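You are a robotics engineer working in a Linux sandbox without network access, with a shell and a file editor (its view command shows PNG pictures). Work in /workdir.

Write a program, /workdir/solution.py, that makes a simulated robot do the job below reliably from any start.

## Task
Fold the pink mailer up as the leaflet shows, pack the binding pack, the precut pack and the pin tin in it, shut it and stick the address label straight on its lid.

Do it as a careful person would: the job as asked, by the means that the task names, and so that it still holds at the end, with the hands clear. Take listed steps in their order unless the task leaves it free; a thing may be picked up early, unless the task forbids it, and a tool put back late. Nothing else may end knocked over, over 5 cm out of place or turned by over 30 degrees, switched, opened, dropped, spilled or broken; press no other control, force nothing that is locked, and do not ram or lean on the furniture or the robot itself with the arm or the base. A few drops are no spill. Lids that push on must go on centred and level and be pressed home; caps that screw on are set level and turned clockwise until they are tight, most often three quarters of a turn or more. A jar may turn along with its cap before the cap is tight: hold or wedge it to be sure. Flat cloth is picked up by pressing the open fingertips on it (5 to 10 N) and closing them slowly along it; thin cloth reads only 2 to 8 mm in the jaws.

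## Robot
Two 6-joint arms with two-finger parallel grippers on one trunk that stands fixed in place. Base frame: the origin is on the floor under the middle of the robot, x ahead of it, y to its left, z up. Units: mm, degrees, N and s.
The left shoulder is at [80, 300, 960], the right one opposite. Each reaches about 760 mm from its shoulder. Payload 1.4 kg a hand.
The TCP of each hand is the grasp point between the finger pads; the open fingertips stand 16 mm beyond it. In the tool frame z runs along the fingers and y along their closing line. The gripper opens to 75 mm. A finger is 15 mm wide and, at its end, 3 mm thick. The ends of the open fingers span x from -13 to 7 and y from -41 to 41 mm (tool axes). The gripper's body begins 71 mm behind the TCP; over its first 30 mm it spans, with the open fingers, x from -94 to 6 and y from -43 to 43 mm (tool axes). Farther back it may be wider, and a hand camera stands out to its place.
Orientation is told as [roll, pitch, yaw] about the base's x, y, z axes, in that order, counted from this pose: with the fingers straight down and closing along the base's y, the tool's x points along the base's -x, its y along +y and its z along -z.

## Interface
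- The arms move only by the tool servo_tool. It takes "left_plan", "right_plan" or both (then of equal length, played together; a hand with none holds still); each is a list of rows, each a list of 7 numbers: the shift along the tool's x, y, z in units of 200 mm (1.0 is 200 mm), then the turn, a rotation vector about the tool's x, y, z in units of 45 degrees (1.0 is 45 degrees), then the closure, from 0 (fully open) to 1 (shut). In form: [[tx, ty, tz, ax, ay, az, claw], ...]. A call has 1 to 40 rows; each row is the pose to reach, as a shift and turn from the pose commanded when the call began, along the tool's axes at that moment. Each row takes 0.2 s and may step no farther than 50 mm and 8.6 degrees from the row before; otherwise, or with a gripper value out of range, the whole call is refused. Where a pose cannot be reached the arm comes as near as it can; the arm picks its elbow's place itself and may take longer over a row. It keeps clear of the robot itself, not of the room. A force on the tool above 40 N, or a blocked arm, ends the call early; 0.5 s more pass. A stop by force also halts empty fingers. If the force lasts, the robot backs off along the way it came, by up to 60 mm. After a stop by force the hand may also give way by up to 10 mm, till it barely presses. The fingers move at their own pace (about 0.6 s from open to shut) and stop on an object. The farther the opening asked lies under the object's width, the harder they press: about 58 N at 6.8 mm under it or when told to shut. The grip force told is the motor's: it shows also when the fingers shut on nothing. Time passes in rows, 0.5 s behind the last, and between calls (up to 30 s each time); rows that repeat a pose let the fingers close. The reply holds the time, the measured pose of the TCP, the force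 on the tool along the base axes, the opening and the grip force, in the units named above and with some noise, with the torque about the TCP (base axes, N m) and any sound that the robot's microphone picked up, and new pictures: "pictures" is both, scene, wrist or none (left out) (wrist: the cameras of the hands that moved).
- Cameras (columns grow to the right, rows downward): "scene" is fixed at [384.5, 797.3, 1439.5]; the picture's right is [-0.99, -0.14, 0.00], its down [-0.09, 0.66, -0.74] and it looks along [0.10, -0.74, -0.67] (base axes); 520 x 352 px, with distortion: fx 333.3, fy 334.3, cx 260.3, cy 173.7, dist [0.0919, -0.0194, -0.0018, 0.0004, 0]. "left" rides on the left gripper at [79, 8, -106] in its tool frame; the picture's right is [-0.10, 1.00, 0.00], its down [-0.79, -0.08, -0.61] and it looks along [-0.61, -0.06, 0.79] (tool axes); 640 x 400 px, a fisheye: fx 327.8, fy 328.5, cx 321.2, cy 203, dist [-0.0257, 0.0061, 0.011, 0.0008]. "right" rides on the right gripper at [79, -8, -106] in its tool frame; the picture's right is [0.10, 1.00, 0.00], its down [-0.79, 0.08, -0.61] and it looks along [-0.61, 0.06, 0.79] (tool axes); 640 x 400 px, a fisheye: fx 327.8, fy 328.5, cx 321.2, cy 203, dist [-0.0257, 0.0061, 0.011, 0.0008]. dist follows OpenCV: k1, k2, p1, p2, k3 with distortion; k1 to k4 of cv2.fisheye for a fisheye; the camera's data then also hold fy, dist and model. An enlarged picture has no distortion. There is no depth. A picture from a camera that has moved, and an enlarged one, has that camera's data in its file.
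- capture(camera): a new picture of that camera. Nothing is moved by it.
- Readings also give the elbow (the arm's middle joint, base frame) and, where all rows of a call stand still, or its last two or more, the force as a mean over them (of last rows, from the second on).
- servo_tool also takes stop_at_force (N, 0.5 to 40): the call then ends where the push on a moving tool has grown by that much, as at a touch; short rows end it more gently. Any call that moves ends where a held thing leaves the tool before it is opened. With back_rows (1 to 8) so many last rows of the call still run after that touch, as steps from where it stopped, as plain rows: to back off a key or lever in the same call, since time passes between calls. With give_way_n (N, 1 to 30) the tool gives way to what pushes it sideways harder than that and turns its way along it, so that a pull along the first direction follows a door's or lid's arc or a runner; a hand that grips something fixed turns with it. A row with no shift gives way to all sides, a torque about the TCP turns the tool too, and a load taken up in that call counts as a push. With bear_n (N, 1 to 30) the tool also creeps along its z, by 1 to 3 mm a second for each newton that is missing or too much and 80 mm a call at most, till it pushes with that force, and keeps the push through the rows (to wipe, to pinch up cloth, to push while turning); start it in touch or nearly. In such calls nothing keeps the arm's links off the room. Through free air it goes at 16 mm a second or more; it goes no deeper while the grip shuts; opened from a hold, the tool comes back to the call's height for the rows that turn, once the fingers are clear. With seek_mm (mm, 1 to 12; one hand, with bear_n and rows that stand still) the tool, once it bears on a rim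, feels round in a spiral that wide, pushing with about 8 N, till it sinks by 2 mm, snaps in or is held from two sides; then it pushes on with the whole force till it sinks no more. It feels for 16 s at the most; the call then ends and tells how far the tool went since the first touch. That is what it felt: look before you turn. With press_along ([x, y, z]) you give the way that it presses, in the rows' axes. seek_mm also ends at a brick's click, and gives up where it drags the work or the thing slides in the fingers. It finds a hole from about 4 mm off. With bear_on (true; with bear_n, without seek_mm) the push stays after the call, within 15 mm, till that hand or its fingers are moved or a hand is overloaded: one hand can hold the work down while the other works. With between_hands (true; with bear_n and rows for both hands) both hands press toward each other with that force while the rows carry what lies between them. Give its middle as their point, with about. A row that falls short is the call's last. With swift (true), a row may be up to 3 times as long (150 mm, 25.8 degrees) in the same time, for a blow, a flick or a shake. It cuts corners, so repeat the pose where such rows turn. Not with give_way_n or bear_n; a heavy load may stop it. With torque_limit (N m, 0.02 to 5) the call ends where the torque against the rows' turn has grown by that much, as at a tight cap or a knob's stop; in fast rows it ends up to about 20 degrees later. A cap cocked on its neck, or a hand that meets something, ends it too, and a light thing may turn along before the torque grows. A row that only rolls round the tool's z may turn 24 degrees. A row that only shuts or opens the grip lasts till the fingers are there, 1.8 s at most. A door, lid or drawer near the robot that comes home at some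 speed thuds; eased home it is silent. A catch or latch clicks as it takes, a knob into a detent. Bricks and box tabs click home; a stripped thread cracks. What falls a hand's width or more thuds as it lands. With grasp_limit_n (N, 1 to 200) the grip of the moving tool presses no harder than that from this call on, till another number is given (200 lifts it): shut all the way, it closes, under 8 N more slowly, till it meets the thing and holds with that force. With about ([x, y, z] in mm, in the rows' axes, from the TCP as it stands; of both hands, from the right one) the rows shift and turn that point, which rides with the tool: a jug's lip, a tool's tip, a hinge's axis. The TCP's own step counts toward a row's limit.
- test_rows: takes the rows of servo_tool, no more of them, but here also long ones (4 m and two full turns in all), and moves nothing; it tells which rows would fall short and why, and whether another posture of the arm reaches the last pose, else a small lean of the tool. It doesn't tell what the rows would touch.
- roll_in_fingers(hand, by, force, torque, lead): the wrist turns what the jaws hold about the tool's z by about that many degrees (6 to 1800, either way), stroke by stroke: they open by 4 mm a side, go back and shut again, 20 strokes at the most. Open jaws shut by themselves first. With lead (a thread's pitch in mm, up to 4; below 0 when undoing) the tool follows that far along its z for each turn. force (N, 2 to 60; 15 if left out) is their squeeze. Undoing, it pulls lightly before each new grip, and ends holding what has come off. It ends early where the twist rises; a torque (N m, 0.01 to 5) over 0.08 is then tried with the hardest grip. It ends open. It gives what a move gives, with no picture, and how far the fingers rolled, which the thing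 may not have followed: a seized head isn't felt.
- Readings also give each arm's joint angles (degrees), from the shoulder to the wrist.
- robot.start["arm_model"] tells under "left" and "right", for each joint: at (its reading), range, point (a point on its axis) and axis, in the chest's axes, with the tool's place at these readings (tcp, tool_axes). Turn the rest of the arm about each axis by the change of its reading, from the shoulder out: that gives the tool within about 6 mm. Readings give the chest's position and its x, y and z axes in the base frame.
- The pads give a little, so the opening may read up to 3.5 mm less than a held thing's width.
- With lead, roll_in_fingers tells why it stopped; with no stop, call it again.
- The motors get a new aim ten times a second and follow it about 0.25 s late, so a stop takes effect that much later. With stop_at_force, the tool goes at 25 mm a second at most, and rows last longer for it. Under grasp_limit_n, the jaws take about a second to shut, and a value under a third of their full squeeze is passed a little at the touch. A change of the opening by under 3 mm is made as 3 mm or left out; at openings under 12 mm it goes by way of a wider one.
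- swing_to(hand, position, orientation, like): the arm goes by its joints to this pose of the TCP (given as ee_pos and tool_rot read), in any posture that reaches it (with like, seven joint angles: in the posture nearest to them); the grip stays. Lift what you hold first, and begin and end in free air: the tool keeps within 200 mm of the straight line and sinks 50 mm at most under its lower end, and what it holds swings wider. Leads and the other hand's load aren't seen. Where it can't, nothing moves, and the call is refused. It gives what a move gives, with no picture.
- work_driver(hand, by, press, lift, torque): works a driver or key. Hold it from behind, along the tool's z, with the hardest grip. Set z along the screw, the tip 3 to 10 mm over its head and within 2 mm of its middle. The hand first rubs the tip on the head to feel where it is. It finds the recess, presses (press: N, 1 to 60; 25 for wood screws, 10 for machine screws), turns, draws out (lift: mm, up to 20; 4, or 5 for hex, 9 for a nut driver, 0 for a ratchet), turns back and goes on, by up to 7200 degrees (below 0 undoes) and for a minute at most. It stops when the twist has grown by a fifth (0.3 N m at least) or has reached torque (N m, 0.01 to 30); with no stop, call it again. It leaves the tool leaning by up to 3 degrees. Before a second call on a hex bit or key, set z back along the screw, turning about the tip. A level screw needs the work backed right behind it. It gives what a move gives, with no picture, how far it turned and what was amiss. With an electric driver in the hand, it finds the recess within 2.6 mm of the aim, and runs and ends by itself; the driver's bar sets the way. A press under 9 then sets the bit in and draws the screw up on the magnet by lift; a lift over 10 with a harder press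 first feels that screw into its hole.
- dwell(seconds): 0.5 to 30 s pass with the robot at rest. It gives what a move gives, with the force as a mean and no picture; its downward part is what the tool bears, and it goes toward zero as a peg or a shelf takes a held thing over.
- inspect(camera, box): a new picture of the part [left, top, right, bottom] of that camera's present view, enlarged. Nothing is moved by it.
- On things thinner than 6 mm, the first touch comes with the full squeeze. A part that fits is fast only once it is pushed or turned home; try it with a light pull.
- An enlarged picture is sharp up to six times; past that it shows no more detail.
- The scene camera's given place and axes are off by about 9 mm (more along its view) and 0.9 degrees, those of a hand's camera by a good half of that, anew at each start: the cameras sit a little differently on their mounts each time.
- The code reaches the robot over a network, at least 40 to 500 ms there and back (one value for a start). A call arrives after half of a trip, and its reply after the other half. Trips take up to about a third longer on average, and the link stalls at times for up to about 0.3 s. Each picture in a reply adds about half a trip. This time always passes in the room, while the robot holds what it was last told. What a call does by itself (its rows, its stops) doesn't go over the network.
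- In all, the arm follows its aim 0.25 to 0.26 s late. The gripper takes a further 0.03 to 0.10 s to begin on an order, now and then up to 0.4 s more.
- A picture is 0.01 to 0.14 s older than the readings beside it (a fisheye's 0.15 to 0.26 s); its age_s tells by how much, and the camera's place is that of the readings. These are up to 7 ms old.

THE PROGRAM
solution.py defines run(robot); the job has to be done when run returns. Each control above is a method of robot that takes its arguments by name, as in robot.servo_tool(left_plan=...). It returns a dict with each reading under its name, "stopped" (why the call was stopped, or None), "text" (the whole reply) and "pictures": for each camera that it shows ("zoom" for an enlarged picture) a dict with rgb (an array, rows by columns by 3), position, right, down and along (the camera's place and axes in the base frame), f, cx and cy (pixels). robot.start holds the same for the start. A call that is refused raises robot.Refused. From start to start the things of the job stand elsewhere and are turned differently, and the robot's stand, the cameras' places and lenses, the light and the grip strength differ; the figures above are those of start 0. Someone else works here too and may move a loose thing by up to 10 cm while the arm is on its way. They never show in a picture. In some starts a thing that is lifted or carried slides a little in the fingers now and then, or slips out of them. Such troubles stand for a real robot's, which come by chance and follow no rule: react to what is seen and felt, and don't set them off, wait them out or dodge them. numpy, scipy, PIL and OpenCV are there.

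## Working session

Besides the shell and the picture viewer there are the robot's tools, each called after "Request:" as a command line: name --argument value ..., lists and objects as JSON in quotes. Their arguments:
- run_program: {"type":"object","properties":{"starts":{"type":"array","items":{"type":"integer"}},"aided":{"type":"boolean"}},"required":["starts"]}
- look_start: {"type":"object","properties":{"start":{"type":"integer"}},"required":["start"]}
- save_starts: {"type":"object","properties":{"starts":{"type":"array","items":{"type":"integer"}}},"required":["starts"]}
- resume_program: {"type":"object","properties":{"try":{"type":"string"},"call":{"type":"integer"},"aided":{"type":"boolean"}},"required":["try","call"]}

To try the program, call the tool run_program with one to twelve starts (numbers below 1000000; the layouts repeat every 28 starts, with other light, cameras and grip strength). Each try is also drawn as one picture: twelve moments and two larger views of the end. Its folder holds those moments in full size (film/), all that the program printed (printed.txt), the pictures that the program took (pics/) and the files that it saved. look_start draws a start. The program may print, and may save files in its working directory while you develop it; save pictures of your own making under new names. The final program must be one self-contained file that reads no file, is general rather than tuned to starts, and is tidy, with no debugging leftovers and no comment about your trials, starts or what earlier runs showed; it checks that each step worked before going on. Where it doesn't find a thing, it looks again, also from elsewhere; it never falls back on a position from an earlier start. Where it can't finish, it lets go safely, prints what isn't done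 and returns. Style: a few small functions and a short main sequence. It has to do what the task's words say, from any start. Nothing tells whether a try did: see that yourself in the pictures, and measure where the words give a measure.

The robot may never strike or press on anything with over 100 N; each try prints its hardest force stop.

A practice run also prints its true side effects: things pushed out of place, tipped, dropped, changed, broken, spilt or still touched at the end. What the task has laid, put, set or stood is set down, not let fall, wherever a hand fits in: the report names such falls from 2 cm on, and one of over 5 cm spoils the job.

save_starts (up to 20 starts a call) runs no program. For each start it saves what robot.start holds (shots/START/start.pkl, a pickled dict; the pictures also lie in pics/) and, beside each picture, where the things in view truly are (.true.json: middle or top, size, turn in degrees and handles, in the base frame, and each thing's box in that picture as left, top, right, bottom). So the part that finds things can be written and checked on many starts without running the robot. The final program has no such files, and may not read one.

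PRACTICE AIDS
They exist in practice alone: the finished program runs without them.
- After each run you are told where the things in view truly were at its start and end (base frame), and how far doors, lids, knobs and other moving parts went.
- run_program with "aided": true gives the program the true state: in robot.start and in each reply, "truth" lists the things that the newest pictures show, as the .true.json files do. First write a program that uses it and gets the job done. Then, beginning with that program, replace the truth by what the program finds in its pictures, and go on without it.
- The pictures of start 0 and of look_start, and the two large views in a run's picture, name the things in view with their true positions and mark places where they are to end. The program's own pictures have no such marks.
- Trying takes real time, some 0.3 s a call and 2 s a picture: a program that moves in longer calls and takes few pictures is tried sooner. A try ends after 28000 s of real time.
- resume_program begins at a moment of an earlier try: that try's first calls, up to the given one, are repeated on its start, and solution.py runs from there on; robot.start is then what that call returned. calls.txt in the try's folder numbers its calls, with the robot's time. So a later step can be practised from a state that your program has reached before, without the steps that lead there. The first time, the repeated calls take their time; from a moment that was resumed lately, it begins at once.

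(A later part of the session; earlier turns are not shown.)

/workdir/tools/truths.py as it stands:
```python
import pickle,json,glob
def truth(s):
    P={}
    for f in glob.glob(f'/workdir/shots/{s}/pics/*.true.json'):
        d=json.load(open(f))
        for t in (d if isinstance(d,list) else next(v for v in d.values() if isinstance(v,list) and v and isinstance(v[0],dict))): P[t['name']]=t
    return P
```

```bash
cd /workdir && cat final/f_see.py final/n_label.py final/z_main.py
```

```text
# ---------------------------------------------------------------- seeing the mailer

PINK = 0.12
VIEW_SPREAD = np.repeat([1.2, 0.3], 3)
LYING_SPREAD = (10, 10, 0.7, 1, 1, 5)


def search(views, images, points, weights, places, yaws):
    """The pose on the table at which the images' values at the points, weighted, add up highest, and that sum."""
    best = (-np.inf, None)
    for yaw in yaws:
        poses = lying(*places.T, yaw)
        scores = sum(v.sample(image, v.project(apply(poses, points))) for v, image in zip(views, images)) @ weights
        best = max(best, (scores.max(), poses[scores.argmax()]), key=lambda found: found[0])
    return best[::-1]


def search_near(views, images, points, weights, M, span, turn, count=7):
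    steps = np.linspace(-1, 1, count)
    return search(views, images, points, weights, M[:2, 3] + span * grid(steps, steps), yaw_of(M) + turn * steps)


def search_mailer(views, angles, M, span, turn):
    """Roughly where the mailer is, if it is within a span and a turn of M."""
    images = [(np.float32(v.pink > PINK) - 0.6) * v.open for v in views]
    points = surface(angles)[::7]
    weights = np.ones(len(points))
    places = M[:2, 3] + grid(*[np.linspace(-span, span, 7 + span // 15)] * 2)
    M = search(views, images, points, weights, places, yaw_of(M) + np.linspace(-turn, turn, 3 + turn // 4))[0]
    return search_near(views, images, points, weights, M, 20, 8, 9)[0]


def first_hits(frames, eye, rays):
    """The nearest panel that each ray meets (-1: none), and how far away."""
    back = inv(frames)
    origin, way = apply(back, eye)[:, None], unit(rays) @ np.swapaxes(back[:, :3, :3], 1, 2)
    far = (1 - origin[..., 2]) / (way[..., 2] + 1e-12)
    far[(far < 0) | (panel_at(origin + far[..., None] * way) != np.arange(len(frames))[:, None])] = np.inf
    return np.where(np.isfinite(far.min(0)), far.argmin(0), -1), far.min(0)


class Edges:
    """The mailer's edges that a view should show, and where it does show them, within a reach in mm."""

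    def __init__(self, view, frames, panels, reach):
        self.eye = view.T[:3, 3]
        self.predict(view, frames, np.flatnonzero(np.isin(RIM_PANEL, panels)), reach < 7)
        self.found, self.planes = np.zeros(0, bool), np.zeros((0, 3))
        if len(self.index):
            self.match(view, reach)

    def predict(self, view, frames, index, with_inner):
        panel = RIM_PANEL[index]
        points, normal = placed(frames, panel, RIM[index]), frames[panel, :3, 2]
        out = placed(frames, panel, (RIM + RIM_OUT)[index]) - points
        rays = points - self.eye
        across = np.cross(unit(rays), np.cross(normal, out))
        facing = (unit(across) * out).sum(1)
        length, across = norm(across), unit(across) * np.sign(facing)[:, None]
        beyond, far = first_hits(frames, self.eye, rays + 2.5 * across)
        marked = (abs((frames[beyond, :3, 2] * normal).sum(1)) < 0.9) | (abs(far - norm(rays)) > 15)
        shown = (first_hits(frames, self.eye, rays - 1.5 * out)[0] == panel) & (abs(facing) > 0.1)
        shown &= (beyond < 0) | (marked & with_inner)
        shown &= (view.sample(view.open, view.project(points)[None])[0] > 0.9) & (unit(rays) @ view.T[:3, 2] > 0.3)
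        self.index, self.points, self.across, self.outer = index[shown], points[shown], across[shown], beyond[shown] < 0
        self.pixel = norm(rays[shown]) / view.focus[0]
        self.weight = length[shown] * np.where(self.outer, 1, 0.4)

    def match(self, view, reach):
        n = int(reach / np.median(self.pixel)) + 1
        offsets = np.arange(-n - 3, n + 4) * self.pixel[:, None]
        pixels = view.project(self.points[:, None] + offsets[..., None] * self.across[:, None])
        colour, pink, seen = (view.sample(image, pixels) for image in (view.colour, view.pink, view.open))
        contrast = norm(colour[:, 2:] - colour[:, :-2]) / (colour[:, 1:-1].mean(2) + 20)
        before, here, after = contrast[:, 1:-3], contrast[:, 2:-2], contrast[:, 3:-1]
        fits = (pink[:, :-6] > PINK) & ((pink[:, 6:] < PINK) == self.outer[:, None]) & (seen[:, :-6] * seen[:, 6:] > 0.9)
        fits &= (here > 0.07) & (here >= before) & (here > after)
        best = np.arange(len(fits)), (fits * np.minimum(here, 0.3) * (1 - 0.6 * abs(np.linspace(-1, 1, 2 * n + 1)))).argmax(1)
        shift = 0.5 * (after - before)[best] / np.maximum((2 * here - before - after)[best], 1e-6)
        self.found = fits[best]
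        self.offset = offsets[:, 3:-3][best] + np.clip(shift, -0.5, 0.5) * self.pixel
        rays = self.points - self.eye
        self.planes = self.across - unit(rays) * (self.offset / norm(rays))[:, None]

    def misses(self, frames):
        """How far the found edges lie from those of these frames."""
        index = self.index[self.found]
        return ((placed(frames, RIM_PANEL[index], RIM[index]) - self.eye) * self.planes[self.found]).sum(1)

    def score(self):
        return self.weight @ (self.found - 0.4)


class Estimate:
    """The mailer's pose and angles that fit the views best, given a guess and how far off it may be."""

    def __init__(self, views, M, angles, spread, doubts, reach=12, suspects=()):
        self.views, self.guess, self.names = views, (M, angles), list(doubts)
        self.spread = np.r_[spread, list(doubts.values()), np.tile(VIEW_SPREAD, len(views) * (len(views) > 1))]
        self.x = np.zeros(len(self.spread))
        unsure = [name for name in NAMES if doubts.get(name, 0) > 6]
        for near in (reach, reach / 1.5, reach / 2.5):
            self.refine(panels_without(unsure), near)
        for k, name in enumerate(unsure):
            self.scan(name, panels_without(unsure[k + 1:]))
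        for name in suspects:
            self.scan(name, panels_without([]))
        for near in (5, 3.5, 2.5, 2):
            self.refine(panels_without([]), near)
        self.M, self.angles = self.state(self.x)
        self.doubts = dict(zip(self.names, np.sqrt(np.diag(self.covariance))[6:]))
        found = np.concatenate([e.found[e.outer] for e in self.edges])
        self.seen, self.agreement = found.sum(), found.sum() / (len(found) + 1e-9)

    def state(self, x):
        M, angles = self.guess
        return M @ nudge(x[:6]), angles | {name: angles[name] + d for name, d in zip(self.names, x[6:])}

    def frames(self, x):
        """The panels' poses for each view; each of several views may be a little off."""
        M, angles = self.state(x)
        shifts = x[6 + len(self.names):].reshape(-1, 6)
        return M @ (nudge(shifts) if len(shifts) else EYE[None])[:, None] @ folded(angles)

    def scan(self, name, panels):
        """Tries one crease at all angles, and takes the best as the guess."""
        k, (M, angles) = 6 + self.names.index(name), self.guess
        moved = np.setdiff1d(panels, panels_without([name]))
        step = 220 / np.ptp(RIM[np.isin(RIM_PANEL, moved)] @ (*PANELS[name][2], 0)).clip(40)

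        def score(turn):
            frames = self.frames(np.where(np.arange(len(self.x)) == k, turn, self.x))
            odds = 4 * np.log1p((turn / self.spread[k]) ** 2)
            return sum(Edges(v, own, moved, 2.5).score() for v, own in zip(self.views, frames)) - odds

        turn = max(np.arange(-70 if name == 'lid' or 'ear' in name else -10, 135, step) - angles[name], key=score)
        self.guess, self.x[k] = (M, angles | {name: angles[name] + turn}), 0

    def refine(self, panels, reach):
        self.edges = [Edges(v, frames, panels, reach) for v, frames in zip(self.views, self.frames(self.x))]
        noise = np.concatenate([np.hypot(e.pixel, 0.8)[e.found] for e in self.edges])
        weight = np.concatenate([e.weight[e.found] for e in self.edges]) / noise ** 2
        tries = map(self.frames, self.x + 0.01 * np.eye(len(self.x) + 1, len(self.x), -1))
        misses = np.array([np.concatenate(list(map(Edges.misses, self.edges, frames))) for frames in tries])
        J, step = (misses[1:] - misses[0]) / 0.01, 0 * self.x
        for _ in range(6):
            trust = weight / (1 + ((misses[0] + step @ J) / np.maximum(reach / 4, 0.7 * noise)) ** 2)
            self.covariance = inv(J * trust @ J.T + np.diag(self.spread ** -2))
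            step = -self.covariance @ (J * trust @ misses[0] + self.x / self.spread ** 2)
        self.x = self.x + step


def panels_without(names):
    """The panels that hang on none of these creases."""
    kept = [None]
    for name, panel in PANELS.items():
        if name not in names and panel[0] in kept:
            kept.append(name)
    return [NAMES.index(name) for name in kept[1:]]


def look(rig, *hands):
    """Brings what is known of the lying mailer up to date, with the scene camera and these hands' cameras."""
    box = rig.box
    doubts = {name: box.doubts.get(name, 1.5) for name in box.free if name in box.doubts or abs(box.angles[name]) > 5}
    views = [scene_view(rig, box.points())] + [hand_view(hand) for hand in hands]
    seen = Estimate(views, box.M, box.angles, LYING_SPREAD, doubts)
    if seen.agreement < 0.7 or seen.seen < 40:
        views += [scene_view(rig)] + [hand_view(hand) for hand in rig.hands if hand not in hands and not hand.rests()]
        if seen.agreement < 0.55 or seen.seen < 40:
            views += [view for hand in rig.hands if hand.rests() and not hand.load for view in glances(hand, 1)]
        guesses = box.M, search_mailer(views, box.angles, box.M, 120, 36)
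        seen = max((Estimate(views, M, box.angles, LYING_SPREAD, doubts) for M in guesses), key=lambda e: e.seen)
    if seen.agreement < 0.8:
        anew = Estimate(views, lying(*seen.M[:2, 3], yaw_of(seen.M)), seen.angles, LYING_SPREAD,
                        dict.fromkeys(box.free, 3), suspects=box.free)
        seen = anew if anew.seen > 1.1 * seen.seen and anew.agreement > seen.agreement + 0.08 else seen
    if seen.agreement < 0.45 or seen.seen < 30:
        raise Failed('the mailer does not look as it should')
    M = lying(*seen.M[:2, 3], yaw_of(seen.M))
    for hand in rig.hands:
        if hand.hold:
            hand.grip = inv(M) @ box.M @ hand.grip
    box.M, box.angles = M, seen.angles
    box.doubts = {name: doubt for name, doubt in seen.doubts.items() if doubt > 1.5}
    note_look(rig, seen)


def look_from(hand, load=0):
    """Looks from where a free hand stands; if too little shows, takes the arm aside for a look, and back."""
    T, gap = hand.target(), hand.gap
    try:
        look(hand.rig, hand)
    except Failed:
        hand.travel(hand.home, gap, load)
        look(hand.rig)
        hand.travel(T, gap, load)


# ---------------------------------------------------------------- the label

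def label_pattern(height, band, front):
    """Points in a band about the label's outline, from a place near its front on: weighted up inside, down outside."""
    step = band / 3
    points = grid(np.arange(-54 + step / 2, 54, step), np.arange(69 - step / 2, front, -step), [height])
    outside = (abs(points[:, :2]) - (30, 45)).max(1)
    points, inside = points[abs(outside) < band], outside[abs(outside) < band] < 0
    return points, np.where(inside, 1 / inside.sum(), -1 / (~inside).sum())


def whiteness(view, height):
    """What sets the label off from the dark feeder, or from the pink lid."""
    return np.clip((view.light / view.bright - 0.5) / 0.3 if height == FEEDER else 1 - view.pink / (2 * PINK), 0, 1)


def fit_label(view, L, height):
    """The pose near L of the label at this height, and how well its edges stand out there."""
    image, front = whiteness(view, height), -15 if height == FEEDER else -69
    for band, span in ((18, 24), (9, 8), (4.5, 3), (4.5, 1)):
        L, score = search_near([view], [image], *label_pattern(height, band, front), L, span, 0.6 * span)
    return L, score


def label_roll(hand, L):
    """The roll of the hand with which the label is best taken."""
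    return max((90, -90), key=lambda roll: min(hand.solve(lifted(L, FEEDER) @ label_grasp(roll))[1], 12))


def search_label(view, places, yaws):
    return search([view], [whiteness(view, FEEDER)], *label_pattern(FEEDER, 24, -15), places, yaws)[0]


def find_label(rig):
    """Looks for the label on its feeder, and makes sure of it from near by."""
    right = rig.right
    for view in overviews(rig):
        L = search_label(view, grid(range(380, 800, 12), range(-560, 100, 12)), range(-150, -29, 10))
        for _ in range(3):
            T = backed(lifted(L, FEEDER) @ at(0 * UP, lean(90, 42, label_roll(right, L))), 115)
            if right.solve(T)[1] < 0:
                break
            right.travel(T, 75)
            near, guess = hand_view(right), L
            L = search_label(near, L[:2, 3] + grid(*[range(-110, 111, 10)] * 2), yaw_of(L) + np.arange(-30, 31, 10))
            L, score = fit_label(near, L, FEEDER)
            note_label(rig, L, score)
            if score > 0.65 and norm(change(guess, L)) < 30:
                return L
    raise Failed('the label was not found')


def take_label(rig):
    """Peels the label off by its free end; returns the roll that the hand holds it with."""
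    right, L = rig.right, find_label(rig)
    roll = label_roll(right, L)

    def beside(back, height=0):
        return L @ pose((0, -back, FEEDER + height)) @ label_grasp(roll)

    right.travel(beside(35, 45), 75)
    seen, score = fit_label(hand_view(right), L, FEEDER)
    note_label(rig, seen, score)
    if score < 0.45 or norm(change(L, seen)) > 14:
        raise Failed('the label has been moved')
    right.move((beside(35), 26), step=15)
    right.reach(beside(35))
    right.reach(beside(0))
    if right.pinch(25) < 0.2:
        raise Failed('the label is not between the fingers')
    right.load = functools.partial(lay_label, right, lifted(L, FEEDER), roll)
    right.move(beside(4, 10), beside(10, 25), beside(20, 60), step=6, careful=True)
    return roll


def lay_label(hand, place, roll):
    """Lays the held label down, its far end first."""
    hand.travel(place @ label_stop(roll, 70), load=70)
    hand.load = None
    for height in (55, 42, 35, 27, 20, 13):
        hand.reach(place @ label_stop(roll, height))
        note_label(hand.rig)


def press_label(hand, u, v):
    T = hand.rig.box.M @ label_press(u, v)
    hand.move(lifted(T, 20), T, hand.loaded(T, -6 * UP), step=10, hold=2)
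    return [T, lifted(T, 20)]


def label_on_lid(rig):
    """The label's pose on the lid, seen from above; None if it is not there."""
    approach(rig.left, OVER_LID, 75)
    L, score = fit_label(hand_view(rig.left), rig.box.M, LID)
    note_label(rig, L, score)
    rig.left.rest()
    return L if score > 0.4 else None


def label_lead(rig, roll):
    """How far beyond its place the held label hangs, seen from the side just before its far end meets the lid."""
    rig.right.reach(lifted(rig.box.M, LID) @ label_stop(roll, 55))
    view, L, hung = hand_view(rig.left), rig.box.M, pose((0, 4.5, LID + 38), rot(X, -37))
    for band, span in ((9, 15), (4.5, 4), (4.5, 1)):
        points, weights = label_pattern(0, band, 15)
        L, score = search_near([view], [whiteness(view, LID)], apply(hung, points), weights, L, span, 0)
    note_label(rig, L, score)
    return change(rig.box.M, L)[1] if score > 0.4 else 0


def stick_label(rig):
    """Lays the label on the lid, where the left hand holds it down while the right one lets go."""
    left, right, box = rig.left, rig.right, rig.box
    rig.rest()
    if label_on_lid(rig) is not None:
        return
    roll = take_label(rig)
    approach(right, lifted(label_stop(roll, 85), LID), 0, 70)
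    approach(left, OVER_LID, 75)
    if right.opening() < 0.2:
        raise Failed('the label has slipped out')
    lay_label(right, box.M @ pose((0, -label_lead(rig, roll), LID)), roll)
    left.travel(lifted(box.M @ label_press(0, 25), 40), 0)
    off = press_label(left, 0, 25)
    T = right.target()
    right.set_gap(6, hold=3)
    right.move(*[pose(box.M[:3, :3] @ way) @ T for way in ((0, -22, 0), (30, -28, 10), (80, -28, 27))], step=6)
    right.rest()
    left.move(*off, step=10)


def smooth_label(rig):
    approach(rig.left, lifted(label_press(18, 32), 50), 0)
    for u, v in ((18, 32), (-18, 32), (-18, 0), (0, 0), (18, 0), (18, -32), (-18, -32), (0, -35)):
        rig.left.move(*press_label(rig.left, u, v), step=10)


def check_label(rig):
    if has_sprung_up(rig):
        shut(rig)
    L = label_on_lid(rig)
    if L is None:
        raise Failed('the label is not seen on the lid')
    u, v, *_, turn = change(rig.box.M, L)
    if abs(turn) > 5 or abs(u) > 20 or abs(v) > 12:
        raise Failed(f'the label sits {np.hypot(u, v):.0f} mm off the middle and {abs(turn):.0f} degrees askew')


# ---------------------------------------------------------------- the job

def let_go(rig):
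    """Sets down what the hands carry, opens them, draws them back from whatever they touch and takes them to their rests."""
    for hand in rig.hands:
        with contextlib.suppress(Failed):
            if hand.load and hand.opening() > 0.2:
                hand.load()
        T, hand.hold, hand.load = hand.pose(), None, None
        with contextlib.suppress(Failed):
            hand.move(T, (T, min(hand.opening() + 15, 75)), hold=2)
            hand.move(*[P for P in (backed(T, 30), lifted(backed(T, 60), 20)) if ease(hand, P, 0, NOTHING) > 0.3] or [T])
        hand.settle()
    for hand in rig.hands:
        with contextlib.suppress(Failed):
            hand.rest()


def look_anew(rig):
    """Finds out how the mailer lies after a mishap."""
    try:
        look(rig)
    except Failed:
        rig.box.M = find_mailer(rig, rig.box.angles, 0.55)
        look(rig)


def attempt(rig, step, *arguments, tries=4):
    """Does a step, and does it anew if it fails."""
    for count in range(tries):
        try:
            if count and rig.bench:
                look_anew(rig)
            return step(rig, *arguments)
        except (Failed, ValueError) as trouble:
            print(trouble)
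            let_go(rig)
    raise Failed(f'{step.__name__} failed {tries} times')


def job(rig):
    return [('find the mailer', calibrate),
            ('find the packs', plan),
            *[(f'move the {pack.name} aside', move_aside, pack) for pack in rig.packs],
            ('raise the front wall', fold_front),
            ('raise the back wall', fold_back),
            ('build the left wall', build_side, 1),
            ('build the right wall', build_side, -1),
            *[(f'pack the {pack.name}', stow, pack) for pack in rig.packs],
            ('fold the tuck', fold_tuck),
            ('fold the right wing', fold_right_wing),
            ('make room for the left wing', hold_lid, -8, 'shutting'),
            ('fold the left wing', fold_left_wing),
            ('shut the lid', shut),
            ('stick the label on', stick_label),
            ('press the label down', smooth_label),
            ('check lid and label', check_label)]


def run(robot):
    rig = Rig(robot)
    steps = job(rig)
    with contextlib.suppress(Failed):
        while steps:
            attempt(rig, *steps[0][1:])
            del steps[0]
    let_go(rig)
    print('Not done: ' + ', '.join(step[0] for step in steps) if steps else 'The mailer is packed, shut and labelled.')
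```

```bash
cd /workdir && cat final/dev.py exp/f30.py tools/rigs.py tools/final.sh tools/b.sh; cat final/b_arm.py
```

```text
# ======== development harness (not part of the final program) ========
import resource, sys, builtins, pickle, glob, time, traceback, os, json
np.set_printoptions(precision=1, suppress=True, linewidth=220)
LOGF = None
def say(*a):
    global LOGF
    LOGF = LOGF or open('out.txt', 'w')
    builtins.print(*a, file=LOGF, flush=True)

TNAMES = {'front wall': 'front', 'back wall': 'back', 'tuck flap': 'tuck', 'lid': 'lid'}
for s_ in ('left', 'right'):
    TNAMES.update({s_ + ' outer wall': s_ + ' outer', s_ + ' wall top': s_ + ' top', s_ + ' inner wall': s_ + ' inner', s_ + ' front ear': s_ + ' front ear', s_ + ' back ear': s_ + ' back ear', s_ + ' lid wing': s_ + ' wing'})

class Dev:
    n = 0; truth = {}; fresh = {}; log = []; rig = None; looks = []

_call = Rig.call
def dev_call(self, tool, **kw):
    Dev.n += 1; Dev.rig = self
    if Dev.n > 1500: raise RuntimeError('too many calls')
    r = _call(self, tool, **kw)
    for t in r.get('truth') or []:
        k = t['name'].replace('pink mailer ', ''); Dev.truth[k] = t; Dev.fresh[k] = Dev.n
    odd = {k: r[k] for k in r if r[k] is not None and (k in ('heard', 'stopped') or 'out of reach' in k or 'leant' in k)}
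    if odd: say(f'   [{Dev.n}] ***', str(odd)[:200])
    Dev.log.append((Dev.n, tool, {k: v for k, v in kw.items() if 'plan' not in k}, {k: v for k, v in r.items() if k not in ('pictures', 'text')}, {h.name: (h.aim.copy(), h.gap) for h in self.hands}))
    return r
Rig.call = dev_call
_play = Rig.play
def dev_play(self, rows, options):
    try: return _play(self, rows, options)
    finally:
        if Dev.log and Dev.log[-1][0] == Dev.n: Dev.log[-1][4].update({h.name: (h.aim.copy(), h.gap) for h in self.hands})
Rig.play = dev_play

_photograph = photograph
def photograph(rig, camera, reply):
    v = _photograph(rig, camera, reply)
    v.note = dict(n=Dev.n, camera=camera, T=v.T.copy(), tint=rig.tints[camera], hands=[(h.joints(), h.opening()) for h in rig.hands])
    return v

def true_box():
    m = Dev.truth.get('pink mailer')
    if not m: return None, {}
    return lying(*m['centre'][:2], m['yaw']), {TNAMES[k]: t['now'] for k, t in Dev.truth.items() if k in TNAMES}

def off(M, T): return vec(*(M[:2, 3] - T[:2, 3]), wrapped(yaw_of(M) - yaw_of(T)))

def print(*a): say(f'   [{Dev.n}] !!!', *a)
def short(k): return ''.join(w[0] for w in k.split()) if ' ' in k else k
def report(rig, tag=''):
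    M, A = true_box(); m = Dev.truth['pink mailer']
    say(f'[{Dev.n}] {tag} true', np.int32([*m['centre'], m['yaw'], m['tilt']]), 'off', off(rig.box.M, M), ' '.join(f'{short(k)}={v:.0f}' + (f'({rig.box.angles[k]:.0f})' if abs(rig.box.angles[k] - v) > 3 else '') for k, v in A.items() if abs(v - rig.box.angles[k]) > 3 or abs(v) > 2.5 and (abs(v - 90) > 3.5 or k.split()[-1] in ('wing', 'tuck', 'lid'))))
def peek(rig, tag=''):
    scene_view(rig, rig.box.points()); report(rig, 'peek ' + tag)
_look = look
def look(rig, *a, **k):
    try:
        return _look(rig, *a, **k)
    except Failed:
        report(rig, 'LOOK FAILED'); raise
def note_look(rig, seen): report(rig, f'look {seen.seen}/{seen.agreement:.2f}')

def note_peak(rig):
    import inspect; peek(rig, inspect.stack()[1].function)
def note_label(rig, L=None, score=0):
    if L is None: hand_view(rig.left)
    t = Dev.truth['address label']; M = true_box()[0]
    say(f'[{Dev.n}] label', t['centre'], t['yaw'], 'tilt', t['tilt'], 'in box', apply(inv(M), t['centre']), wrapped(t['yaw'] - yaw_of(M)).round(1), *([] if L is None else ['off', off(L, lying(*t['centre'][:2], t['yaw'])), f'{score:.2f}']), 'gap', rig.right.opening())
def true_pose():
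    M, A = true_box(); F = folded(A); names = [k for k in TNAMES if Dev.fresh.get(k, -9) >= Dev.n - 3 and 'wing' not in k and 'ear' not in k]
    def middle(k): o = np.array(PANELS[k][3]); return vec(*(o.min(0) + o.max(0)) / 2, 1)
    P = np.array([(0, 0, 1)] + [apply(F[NAMES.index(TNAMES[k])], middle(TNAMES[k])) for k in names]); Q = np.array([Dev.truth[k]['centre'] for k in ['pink mailer'] + names])
    return M @ nudge(least_squares(lambda x: (apply(M @ nudge(x), P) - Q).ravel(), np.zeros(6)).x)
def note_tip(rig, guess, seen):
    if seen is None:
        hand_view(rig.left); scene_view(rig); return report(rig, f'hang {change(guess, true_pose())}')
    T = true_pose()
    report(rig, f'tip {seen.seen}/{seen.agreement:.2f} seen {change(guess, seen.M)} true {change(guess, T)} front z {apply(seen.M, FRONT.point(61, 0))[2] - TABLE:.0f} ({apply(T, FRONT.point(61, 0))[2] - TABLE:.0f})')

class Pickler(pickle.Pickler):
    def persistent_id(self, o):
        if o is Dev.rig.robot: return 'robot'
        if isinstance(o, (type, type(say))) and globals().get(o.__name__) is o and o.__module__ == say.__module__: return o.__name__
class Unpickler(pickle.Unpickler):
    def persistent_load(self, k): return self.robot if k == 'robot' else globals()[k]

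def checkpoint(rig, k):
    rig.reply = {a: b for a, b in rig.reply.items() if a != 'pictures'}
    with open(f'state{Dev.n}.pkl', 'wb') as f: Pickler(f).dump((rig, k, Dev.n, Dev.truth, Dev.fresh))
    with open('states.txt', 'a') as f: builtins.print(Dev.n, *signature(rig.reply), file=f)

def signature(r): return np.r_[r['time_s'], r['left_ee_pos'], r['right_ee_pos']]
def state_for(start):
    found = [(round(norm(row[1:] - signature(start)) / 3), -int(f.split('/')[-2][:3]), f.replace('states.txt', f'state{int(row[0])}.pkl'))
             for f in glob.glob('/workdir/runs/*/states.txt') for row in np.loadtxt(f, ndmin=2)]
    say('resumed', min(found)); return min(found)[2]

def run(robot):
    t0 = time.process_time(); first = 0
    if robot.start['time_s'] > 5:
        f = state_for(robot.start); u = Unpickler(open(f, 'rb')); u.robot = robot
        rig, first, Dev.n, Dev.truth, Dev.fresh = u.load()
        if int(f.split('/')[-2][:3]) <= 68 and first > 2: first += 2
        if int(f.split('/')[-2][:3]) <= 70 and first > 14: first += 1
        upgrade(rig); patch(rig)
    else:
        rig = Rig(robot)
    Dev.rig = rig
    for t in robot.start.get('truth') or []: Dev.truth[t['name'].replace('pink mailer ', '')] = t
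    try:
        for k, (name, *step) in enumerate(job(rig)):
            if k < first: continue
            attempt(rig, *step, tries=TRIES)
            say(f'== {k} {name} done: call {Dev.n} t={rig.reply["time_s"]:.0f} cpu={time.process_time() - t0:.0f} mem={resource.getrusage(0).ru_maxrss // 1024}')
            checkpoint(rig, k + 1)
            if k == UNTIL: break
        else: let_go(rig); peek(rig, 'END')
    except Exception as e:
        say(f'== FAILED in {name} at call {Dev.n}:', repr(e), [f'{f.name}:{f.lineno}' for f in traceback.extract_tb(e.__traceback__)][1:])
    finally:
        pickle.dump((Dev.log, Dev.looks), open('log.pkl', 'wb'))

RESUME = UNTIL = None
def patch(rig): pass
def upgrade(rig):
    if rig.box and not hasattr(rig.box, 'free'):
        rig.box.free = NAMES[1:]
        for side in ('left ', 'right '):
            if rig.box.angles[side + 'inner'] > 75: rig.box.lock([side + p for p in ('outer', 'top', 'inner', 'front ear', 'back ear')] + ['front', 'back'] * (side == 'right '))
    if 'lid' in rig.places: rig.places['packing'] = rig.places['shutting'] = rig.places.pop('lid')
    if rig.places and 'regrip' not in rig.places: rig.places['regrip'] = STAGES['regrip'].place(rig)
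    for h in rig.hands: h.home = at((70, 540 * h.side, 955), lean(88 * h.side, 0))
_put = put
def put(hand, pack, grasp, T, height):
    _put(hand, pack, grasp, T, height)
    hand_view(hand); t = Dev.truth[pack.name]
    say(f'[{Dev.n}] put', pack.name, hand.name, np.int32([*T[:2, 3], yaw_of(T)]), 'true', t['centre'], t['tilt'], 'in box', apply(inv(true_box()[0]), t['centre']))
_plan = plan
def plan(rig):
    _plan(rig); say(rig.bench.edge, rig.bench.end, [(k, np.int32([*M[:2,3],yaw_of(M)]).tolist(), round(float(STAGES[k].ease(rig,M)),1)) for k,M in rig.places.items()])
TRIES = 3
def print(*a):
    e = sys.exc_info()[1]
    say(f'   [{Dev.n}] !!!', *a, [f'{f.name}:{f.lineno}' for f in traceback.extract_tb(e.__traceback__)][1:] if e else '')
_drag_to_edge = drag_to_edge
_put2 = put
DROPS = {}
SHIFT = {}
def put(hand, pack, grasp, T, off):
    if off is lifted and DROPS.get(pack.name, 0) < 1 and pack.name in SHIFT:
        DROPS[pack.name] = 1
        hand.move(hand.rig.box.M @ pose(SHIFT[pack.name]) @ inv(hand.rig.box.M) @ hand.target(), hold=2)
        hand.set_gap(74); hand.set_gap(0); hand_view(hand); t = Dev.truth[pack.name]
        say(f'[{Dev.n}] test drop', pack.name, apply(inv(true_box()[0]), t['centre']), wrapped(t['yaw'] - yaw_of(true_box()[0])), t['tilt'])
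        raise Failed('test drop')
    _put2(hand, pack, grasp, T, off)
_pick = pick
def pick(hand, pack, grasp, off=backed):
    try: _pick(hand, pack, grasp, off)
    finally:
        if off is lifted:
            t = Dev.truth[pack.name]; say(f'[{Dev.n}] re-pick', pack.name, hand.opening(), apply(inv(true_box()[0]), t['centre']), t['tilt']); report(hand.rig)
_over = overhanging
_dragp = drag_path
def drag_path(rig, goal, packs):
    if goal is rig.places.get('front') and len(packs):
        st = STAGES['front']; say('   drag', change(goal, rig.box.M)[[0, 1, 5]], 'ease', np.round([st.ease(rig, goal), st.ease(rig, rig.box.M)], 2).tolist(), 'over', np.round([overhanging(rig.bench, goal), overhanging(rig.bench, rig.box.M)], 2).tolist())
    return _dragp(rig, goal, packs)
TRIES = 4
exec(open('/workdir/tools/off.py').read())
def planned():
    """start -> rig just after planning, from the newest run that has it"""
    out={}
    for d in sorted(glob.glob('/workdir/runs/0[6-9]*_start*')+glob.glob('/workdir/runs/1*_start*')):
        run=int(d.split('/')[-1][:3]); st=int(d.split('start')[1])
        if run<67 or not os.path.exists(d+'/out.txt'): continue
        for line in open(d+'/out.txt'):
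            if line.startswith('== 1 '): out[st]=(run,int(line.split('call ')[1].split()[0]))
    return {st:state(run,st,n)[0] for st,(run,n) in sorted(out.items())}
def ez(rig,M,pairs):
    out=[]; things=cKDTree(rig.bench.points())
    for pair in pairs:
        poses=[(h,M@T) for h,T in zip(rig.hands,pair) if T is not None]
        s=[]
        for h,T in poses:
            q,m=h.solve(T); _,room,st=h.room(q,30,things); s.append(f'{h.name[0]}{m:.0f}/{min(st,99):.0f}'+(f'/t{room:.0f}' if room<20 else ''))
        if len(poses)==2: s.append(f'g{arm_gap(*(h.shapes(h.solve(T)[0]) for h,T in poses)):.0f}')
        out.append(' '.join(s))
    return ' | '.join(out)
def top(rig,Ms=(),angles=FLAT):
    im=np.full((300,480,3),40,np.uint8)
    dots(im,apply(rig.bench.frame,grid([0],np.arange(-600,rig.bench.end,5),[0])),(200,200,200))
    dots(im,apply(rig.bench.frame,grid(np.arange(0,600,5),[rig.bench.end],[0])),(120,120,120))
    dots(im,rig.bench.feet,(0,200,200))
    for p in rig.loose_packs(): dots(im,p.points(),(255,255,0))
    dots(im,apply(rig.box.M,RIM[::2]),(120,80,80))
    for M,c in zip(Ms,((255,100,100),(100,255,100),(100,100,255),(255,100,255),(255,255,255))): dots(im,apply(M,placed(folded(angles),RIM_PANEL,RIM)[::2]),c)
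    return im
#!/bin/bash
# clean build: final parts without the dev hooks
cd /workdir; cat final/[a-z]_*.py | grep -vE '^\s*note_(tip|peak|look|label)\(' > solution.py; python3 tools/lint.py; python3 -c "import solution"; grep -n "note_\|Dev\b\|truth" solution.py; wc -l solution.py
#!/bin/bash
# dev build: final parts + harness + overrides
cd /workdir; cat final/[a-z]_*.py final/dev.py "$@" > solution.py; python3 -m pyflakes solution.py 2>/dev/null | head; python3 -c "import solution"

# ---------------------------------------------------------------- the arms' geometry

TIP = vec(1, 0, 18)
WRIST = vec(-44, 0, -166.3)
Q_LOW = vec(-148, -88, 2, -88, 2, -118)
Q_HIGH = vec(173, 118, 175, 88, 178, 118)
Q_MIDDLE = vec(35, 35, 90, 45, 90, 0)
STIFFNESS = vec(80, 80, 80, 15, 10, 10)
# Balls (centre, radius) that cover the hand, in the tool frame, and the arm's links, with all joints at zero.
HAND_BALLS = np.array([
    (0, 0, 8, 9), (-20, 0, -30, 18), (-10, 30, -70, 15), (-10, -30, -70, 15), (-85, 32, -68, 14), (-85, -32, -68, 14),
    (-48, 25, -70, 18), (-48, -25, -70, 18), (-44, 0, -110, 29), (82, 0, -120, 22), (35, 0, -112, 12), (*WRIST, 33)])
LINK_BALLS = np.array([
    (-15, 0, 1543, 28), (-50, 0, 1543, 32), (-50, 0, 1518, 32), (20, 14, 1473, 36), (20, -14, 1473, 36),
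    (32, 0, 1420, 30), (46, 0, 1362, 30), (63, 0, 1294, 32), (80, 0, 1224, 42), (80, 0, 1140, 36), (80, 0, 1060, 36)])
BALL_LINKS = [3, 3, 3, 3, 3, 2, 2, 2, 2, 1, 1]
RADII = np.r_[HAND_BALLS[:, 3], LINK_BALLS[:, 3]]


def axes(z, y):
    """The orientation with this z axis and its y axis nearest to y."""
    x = unit(np.cross(y, z))
    return np.column_stack([x, np.cross(unit(z), x), unit(z)])


def lean(towards, tilt, roll=0, rake=0):
    """Fingers that point down, tilted towards a heading, rolled about themselves and raked in their own plane."""
    return rot(UP, towards) @ rot(Y, -np.asarray(tilt)) @ rot(UP, roll) @ DOWN @ rot(Y, -np.asarray(rake))


def at(p, R, point=TIP):
    """The tool pose with orientation R that brings a point of the tool to p."""
    return pose(p - R @ point, R)


def finger(y):
    """The end of the finger whose pad lies at y in the tool frame."""
    return TIP + y * Y


class Arm:
    """Kinematics of one arm; side is 1 for the left and -1 for the right."""

    def __init__(self, side):
        self.side, self.trunk = side, EYE
        self.mount = vec(0, 300 * side, 0)
        self.points = self.mount + [(60, 0, 919), (80, 0, 960), (80, 0, 1224), (20, 0, 1469), (20, 0, 1543), (20, 0, 1543)]
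        self.axes = np.array([-side * UP, Y, Y, Y, -side * X, Y])
        self.tool = pose((64, 133.7 * side, 1543), rot(X, 90 * side))

    def links(self, q):
        turns = [about(p, a, q[..., k]) for k, (p, a) in enumerate(zip(self.points, self.axes))]
        return self.trunk @ np.stack(list(itertools.accumulate(turns, np.matmul)), -3)

    def forward(self, q):
        return self.links(q)[..., 5, :, :] @ self.tool

    def solve(self, T):
        """The joint angles for a tool pose, and their margin to the limits (below 0: out of reach)."""
        T = inv(self.trunk) @ T
        w = apply(T, WRIST) - self.mount - (60, 0, 960)
        turn = heading(w)
        R = rot(UP, -turn) @ T[..., :3, :3]
        pitch = heading(R[..., [2, 0], 2])
        out = np.hypot(w[..., 0], w[..., 1]) - 20 - 74 * sin(pitch)
        up = w[..., 2] - 74 * cos(pitch)
        span, upper, fore, crook = np.hypot(out, up), 264.0, 252.24, 13.76
        bend = np.degrees(np.arccos(np.clip((span ** 2 - upper ** 2 - fore ** 2) / (2 * upper * fore), -1, 1)))
        shoulder = np.degrees(np.arctan2(out, up) - np.arctan2(fore * sin(bend), upper + fore * cos(bend)))
        swivel = np.degrees(np.arccos(np.clip(-self.side * R[..., 1, 2], -1, 1)))
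        roll = self.side * heading((rot(Y, -pitch) @ R)[..., 0, :2])
        q = np.stack([-self.side * turn, shoulder, bend + crook, wrapped(pitch - shoulder - bend - crook), swivel, roll], -1)
        return q, np.minimum(self.margin(q), (upper + fore - 6 - span) / 2)

    def margin(self, q):
        return np.minimum(q - Q_LOW, Q_HIGH - q).min(-1)

    def balls(self, q):
        links = self.links(q)
        centres = np.c_[LINK_BALLS[:, :3] + self.mount, np.ones(len(LINK_BALLS))]
        arm = (links[..., BALL_LINKS, :3, :] @ centres[:, :, None])[..., 0]
        return np.concatenate([apply(links[..., 5, :, :] @ self.tool, HAND_BALLS[:, :3]), arm], -2)

    def jacobian(self, q, point):
        """How a point of the tool moves with each joint, in mm per radian."""
        links = self.links(q)
        axis = (links[:, :3, :3] @ self.axes[:, :, None])[..., 0]
        origin = (links[:, :3, :3] @ self.points[:, :, None])[..., 0] + links[:, :3, 3]
        return np.cross(axis, apply(links[5] @ self.tool, point) - origin)

    def loaded(self, T, force, point=TIP):
        """The pose to aim at so that the soft arm, with its tool at T, pushes with this force."""
        q = self.solve(T)[0]
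        return self.forward(q + np.degrees(self.jacobian(q, point) @ force / 1000 / STIFFNESS))

    def compliance(self, T, point):
        J = self.jacobian(self.solve(T)[0], point)
        return J.T @ (J / STIFFNESS[:, None]) / 1000


def stand_gap(shapes):
    """How far the arm stays from the robot's stand: a slab, with a post under each end."""
    x, y, z = np.moveaxis(shapes, -1, 0)
    return (np.hypot(np.maximum(x - 160, 0), np.maximum(z - 875, np.maximum(815 - z, 0) * (abs(y) < 320))) - RADII).min((-1, -2))


def arm_gap(a, b):
    return (norm(a[..., :, None, :] - b[..., None, :, :]) - RADII[:, None] - RADII).min((-1, -2, -3))
```

```bash
cd /workdir && sed -n 1,175p final/l_walls.py; cat tools/off.py | head -60
```

```text
# ---------------------------------------------------------------- holding the mailer

def approach(hand, T, gap, load=0):
    """Goes to a pose in the mailer's frame and looks from there; follows the mailer if it has been moved."""
    for _ in range(3):
        hand.travel(hand.rig.box.M @ T, gap, load)
        look_from(hand, load)
        if norm(change(hand.target(), hand.rig.box.M @ T)) < 25:
            return
    raise Failed('the mailer does not stay in its place')


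def holds(hand, name):
    return hand.hold is not None and hand.hold[0] == name


def take_hold(hand, name, grip, gap=30, way=60, thickness=1.4):
    """Takes hold of the mailer; grip gives the tool's pose in the mailer's frame for the creases' angles."""
    box = hand.rig.box
    if holds(hand, name):
        return
    release(hand)
    approach(hand, backed(grip(box.angles), way), gap)
    hand.reach(backed(box.M @ grip(box.angles), way - 20), 3)
    hand.reach(box.M @ grip(box.angles))
    if not 0.5 * thickness < hand.pinch(25) < thickness + 2:
        raise Failed(f'the {hand.name} hand missed the {name}')
    hand.hold, hand.grip = (name, gap, way), inv(box.M) @ hand.target()


def release(hand):
    if hand.hold:
        (_, gap, way), hand.hold, T = hand.hold, None, hand.rig.box.M @ hand.grip
        hand.move(T, (T, gap), hold=2)
        hand.move(backed(T, way), step=20)


def carry(hand, goal):
    """Slides the held mailer to another place."""
    box = hand.rig.box
    if norm(change(box.M, goal)) > 10:
        path = drag_path(hand.rig, goal, hand.rig.loose_packs())
        hand.move(*lifted(path[2::2] @ hand.grip, 3), goal @ hand.grip, hold=1)
        box.M = goal


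def bear(hand, force):
    """Presses the held mailer on the table."""
    hand.move(hand.loaded(hand.rig.box.M @ hand.grip, -force * UP), step=10, hold=1)


def sweep(first, last, step):
    return np.linspace(first, last, int(abs(last - first) / step) + 2)


def check(box, name, low, high):
    if not low <= box.angles[name] <= high:
        raise Failed(f'the {name} crease stands at {box.angles[name]:.0f} degrees')


# ---------------------------------------------------------------- the front and back walls

def tipping(rig):
    """Where the left hand presses on the overhanging corner, and the attitude that keeps it clear of the stand."""
    corner = apply(inv(rig.bench.frame) @ rig.box.M, CORNER)
    corner[0] = max(corner[0], -20)
    corner, attitudes = apply(rig.bench.frame, corner), lean(*grid(range(180, 226, 15), (10, 20, 30), (60, 75, 90)).T)
    scores = np.min([ease(rig.left, at(corner + height * UP, attitudes), 0, rig.things()) for height in (40, -20)], 0)
    return corner, attitudes[(np.minimum(scores, 1.5) - attitudes[:, 2, 2]).argmax()]


def tip_blank(rig, corner, attitude):
    """Presses the overhanging corner down until the front wall is off the table; returns the blank's pose then."""
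    left, M, push = rig.left, rig.box.M, None
    sagging = {'left outer': -6, 'left top': -11, 'left inner': -11}
    left.reach(at(corner + 8 * UP, attitude))
    for first, last in ((0, 32), (37, 44)):
        turns = rig.bench.frame @ pose(R=rot(Y, -sweep(first, last, 9))) @ inv(rig.bench.frame)
        push = left.steer([(at(p, attitude), 0, XYZ) for p in apply(turns, corner)], push=push, limit=5, within=2.5, hold=1)
        guesses = [M @ pose(-7 * X) @ about(220 * X, Y, roll) @ about(290 * Y, X, -pitch) for roll in (1, 3) for pitch in (2, 5)]
        views = [scene_view(rig, rig.box.points()), hand_view(rig.right)]
        seen = max((Estimate(views, guess, rig.box.angles | sagging, (10, 10, 10, 4, 4, 4), dict.fromkeys(sagging, 4), 20)
                    for guess in guesses), key=lambda e: e.seen)
        note_tip(rig, M, seen)
        if seen.agreement > 0.3 and apply(seen.M, FRONT.point(61, 0))[2] > TABLE + (16 if first else 24):
            return seen.M
    raise Failed('the blank did not tip')


def get_under_front(rig):
    """Slips the right hand's fingers under the front wall while the left hand tips the blank."""
    left, right, box = rig.left, rig.right, rig.box
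    drag_to_edge(rig)
    left.rest()
    right.travel(box.M @ under_front(-45, 30), 0)
    left.travel(lifted(at(*tipping(rig)), 40), 0)
    look(rig, left, right)
    if overhanging(rig.bench, box.M) < 0:
        raise Failed('the blank has been moved')
    corner, attitude = tipping(rig)
    raised = tip_blank(rig, corner, attitude)
    M = lying(*raised[:2, 3], yaw_of(raised))
    right.reach(M @ under_front(-20))
    right.reach(M @ under_front(20))
    right.reach(M @ under_front(20, 18))
    left.move(at(corner, attitude), at(corner + 50 * UP, attitude), step=5)
    box.M = between(box.M, M, 0.5)
    box.expect({'front': 20}, 8)


def fold_front(rig):
    left, right, box = rig.left, rig.right, rig.box
    look(rig)
    if box.angles['front'] < 13:
        get_under_front(rig)
    else:
        start = front_stop(box.angles['front'], min(0.4 * box.angles['front'], 25))[0]
        approach(right, pose((0, -45, 15)) @ start, 0)
        right.move(box.M @ pose(-30 * Y) @ start, box.M @ start, step=10)
    left.travel(lifted(box.M @ FLOOR_PRESS, 60), 0)
    left.move(box.M @ FLOOR_PRESS, left.loaded(box.M @ FLOOR_PRESS, -22 * UP), step=10, hold=1)
    look(rig, left, right)
    check(box, 'front', 10, 100)
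    stops = [front_stop(angle) for angle in sweep(box.angles['front'], 142, 13)]
    box.expect({'front': 45}, 20)
    right.steer(stops, box.M, limit=8, within=5)
    note_peak(rig)
    rig.wait(30)
    right.move(*[box.M @ front_stop(angle)[0] for angle in sweep(130, 70, 12)], box.M @ front_stop(70, 25)[0], step=15)
    left.move(box.M @ FLOOR_PRESS, lifted(box.M @ FLOOR_PRESS, 90), step=15)
    box.expect({'front': 82}, 8)
    look(rig, left, right)
    check(box, 'front', 68, 100)
    left.rest()


def take_front(rig, name, grip):
    """Takes hold of the front wall as it leans, and sets it upright."""
    right, box = rig.right, rig.box

    def leaning(angles):
        return about(FRONT.origin, X, 88 - angles['front']) @ grip

    if not holds(right, name):
        release(right)
        box.expect({'front': min(box.angles['front'], 84)}, 7)
        take_hold(right, name, leaning)
        right.grip = about(FRONT.origin, X, box.angles['front'] - 88) @ right.grip
        right.move(box.M @ right.grip)
    box.expect({'front': 88}, 3)


def hold_front(rig, place):
    """Has the right hand hold the front wall, with the mailer at one of its places."""
    right = rig.right
    if not right.hold and ease(right, rig.box.M @ FRONT_GRIP, 30, rig.things(rig.box)) < 0.6:
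        take_front(rig, 'middle of the front wall', FIRST_GRIP)
        carry(right, rig.places['regrip'])
    take_front(rig, 'front wall', FRONT_GRIP)
    carry(right, place)


def take_lid(rig):
    """Tips the blank by its front wall, takes the lid's corner and lays the floor down again."""
    left, right, box = rig.left, rig.right, rig.box
    back, lid = box.angles['back'], box.angles['lid']
    share = np.clip(1 - back / 20, 0, 1)
    held, raised = box.M @ hanging(share)
    left.travel(lifted(backed(raised @ lid_grip(back, lid), 90), 60 * share), 55)
    right.move(held @ right.grip, step=10, hold=2)
    left.reach(backed(raised @ lid_grip(back, lid), 90), 3)
    note_tip(rig, raised, None)
    left.reach(raised @ lid_grip(back, lid))
# offline helpers: rebuild rigs / views from a run folder
import sys, builtins, pickle, glob, os, json; sys.path.insert(0,"/workdir")
import solution as S
from solution import *
print=builtins.print
from PIL import Image
exec(open('/workdir/tools/truths.py').read())
np.set_printoptions(precision=2,suppress=True,linewidth=200)
def rdir(run,start): return f'/workdir/runs/{run:03d}_start{start}'
def pic(d,n):
    log=pickle.load(open(d+'/log.pkl','rb'))[0]; ns=[e[0] for e in log if e[1] in('capture','inspect')]
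    fs=sorted(glob.glob(f'{d}/pics/*.png'),key=lambda f:int(os.path.basename(f).split('_')[0]))
    f=fs[ns.index(n)-len(ns)]
    p=json.load(open(f[:-4]+'.json')); p['rgb']=np.array(Image.open(f).convert('RGB'))
    return p
def fresh_rig(start):
    class R: pass
    R.start=pickle.load(open(f'/workdir/shots/{start}/start.pkl','rb'))
    return Rig(R)
def state(run,start,n):
    u=Unpickler(open(f'{rdir(run,start)}/state{n}.pkl','rb')); u.robot=None
    s=u.load(); upgrade(s[0]); return s
def shots(run,start,rig,lo=0,hi=1e9):
    d=rdir(run,start); log=pickle.load(open(d+'/log.pkl','rb'))[0]
    for n,tool,kw,r,aims in log:
        if 'left_ee_pos' in r: rig.reply=r
        if tool in('capture','inspect') and lo<=n<=hi:
            yield n,kw['camera'],S._photograph(rig,kw['camera'],{'pictures':{'p':pic(d,n)}}),r
def overlay(v,edges=None,scale=1):
    im=v.rgb.copy(); im[v.open<.5]=im[v.open<.5]*.6+(0,0,70)
    im=cv2.resize(im,None,fx=scale,fy=scale)
    if edges is not None and len(edges.index):
        for p,f,o in zip(v.project(edges.points),edges.found,edges.outer):
            cv2.circle(im,np.int32((p+.5)*scale).tolist(),1,((0,255,0) if o else (0,255,255)) if f else ((255,0,0) if o else (255,160,0)),-1)
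    return im[::-1,::-1].copy() if v.fisheye else im
def sheet(ims,cols,scale=1,name='a'):
    ims=[cv2.resize(i,None,fx=scale,fy=scale,interpolation=cv2.INTER_AREA) for i in ims]
    h=max(i.shape[0] for i in ims);w=max(i.shape[1] for i in ims)
    M=np.zeros((h*((len(ims)+cols-1)//cols),w*min(cols,len(ims)),3),np.uint8)
    for k,i in enumerate(ims): M[k//cols*h:k//cols*h+i.shape[0],k%cols*w:k%cols*w+i.shape[1]]=i
    Image.fromarray(M).save(f'/workdir/view/{name}.png')
def tagged(im,t):
    cv2.putText(im,str(t),(3,16),0,.55,(255,255,0),2); return im
def states(run,s): return sorted(int(f.split('state')[1][:-4]) for f in glob.glob(rdir(run,s)+'/state*.pkl'))
def px(p): return np.int32(np.c_[(650-p[...,1].ravel()),(900-p[...,0].ravel())]*0.37)
def dots(im,p,c):
    for a in px(p): cv2.circle(im,a.tolist(),1,c,-1)
def hand_cloud(gap=0):
    P=[]
    for z in np.arange(18,-52,-3.):
        lo=np.interp(-z,(-18,35,48),(-5,-55,-94)); th=np.interp(-z,(-18,4,28,50),(3,6.5,14,22))
        P+=[(x,s*(gap/2+y),z) for x in np.linspace(lo,7,int((7-lo)/8)+2) for y in (0,th if True else 0) for s in (1,-1)]
    P+=[(x,y,z) for x in np.linspace(-96,6,10) for y in np.linspace(-43,43,7) for z in (-58,-82)]
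    P+=[(-44+28*cos(a),28*sin(a),z) for a in range(0,360,30) for z in (-90,-110,-130,-150,-180)]
    P+=[(x,y,z) for x in (64,79,94) for y in (-20,0,20) for z in (-100,-130)]+[(x,0,-110) for x in (0,20,40)]
    return np.array(P)
```

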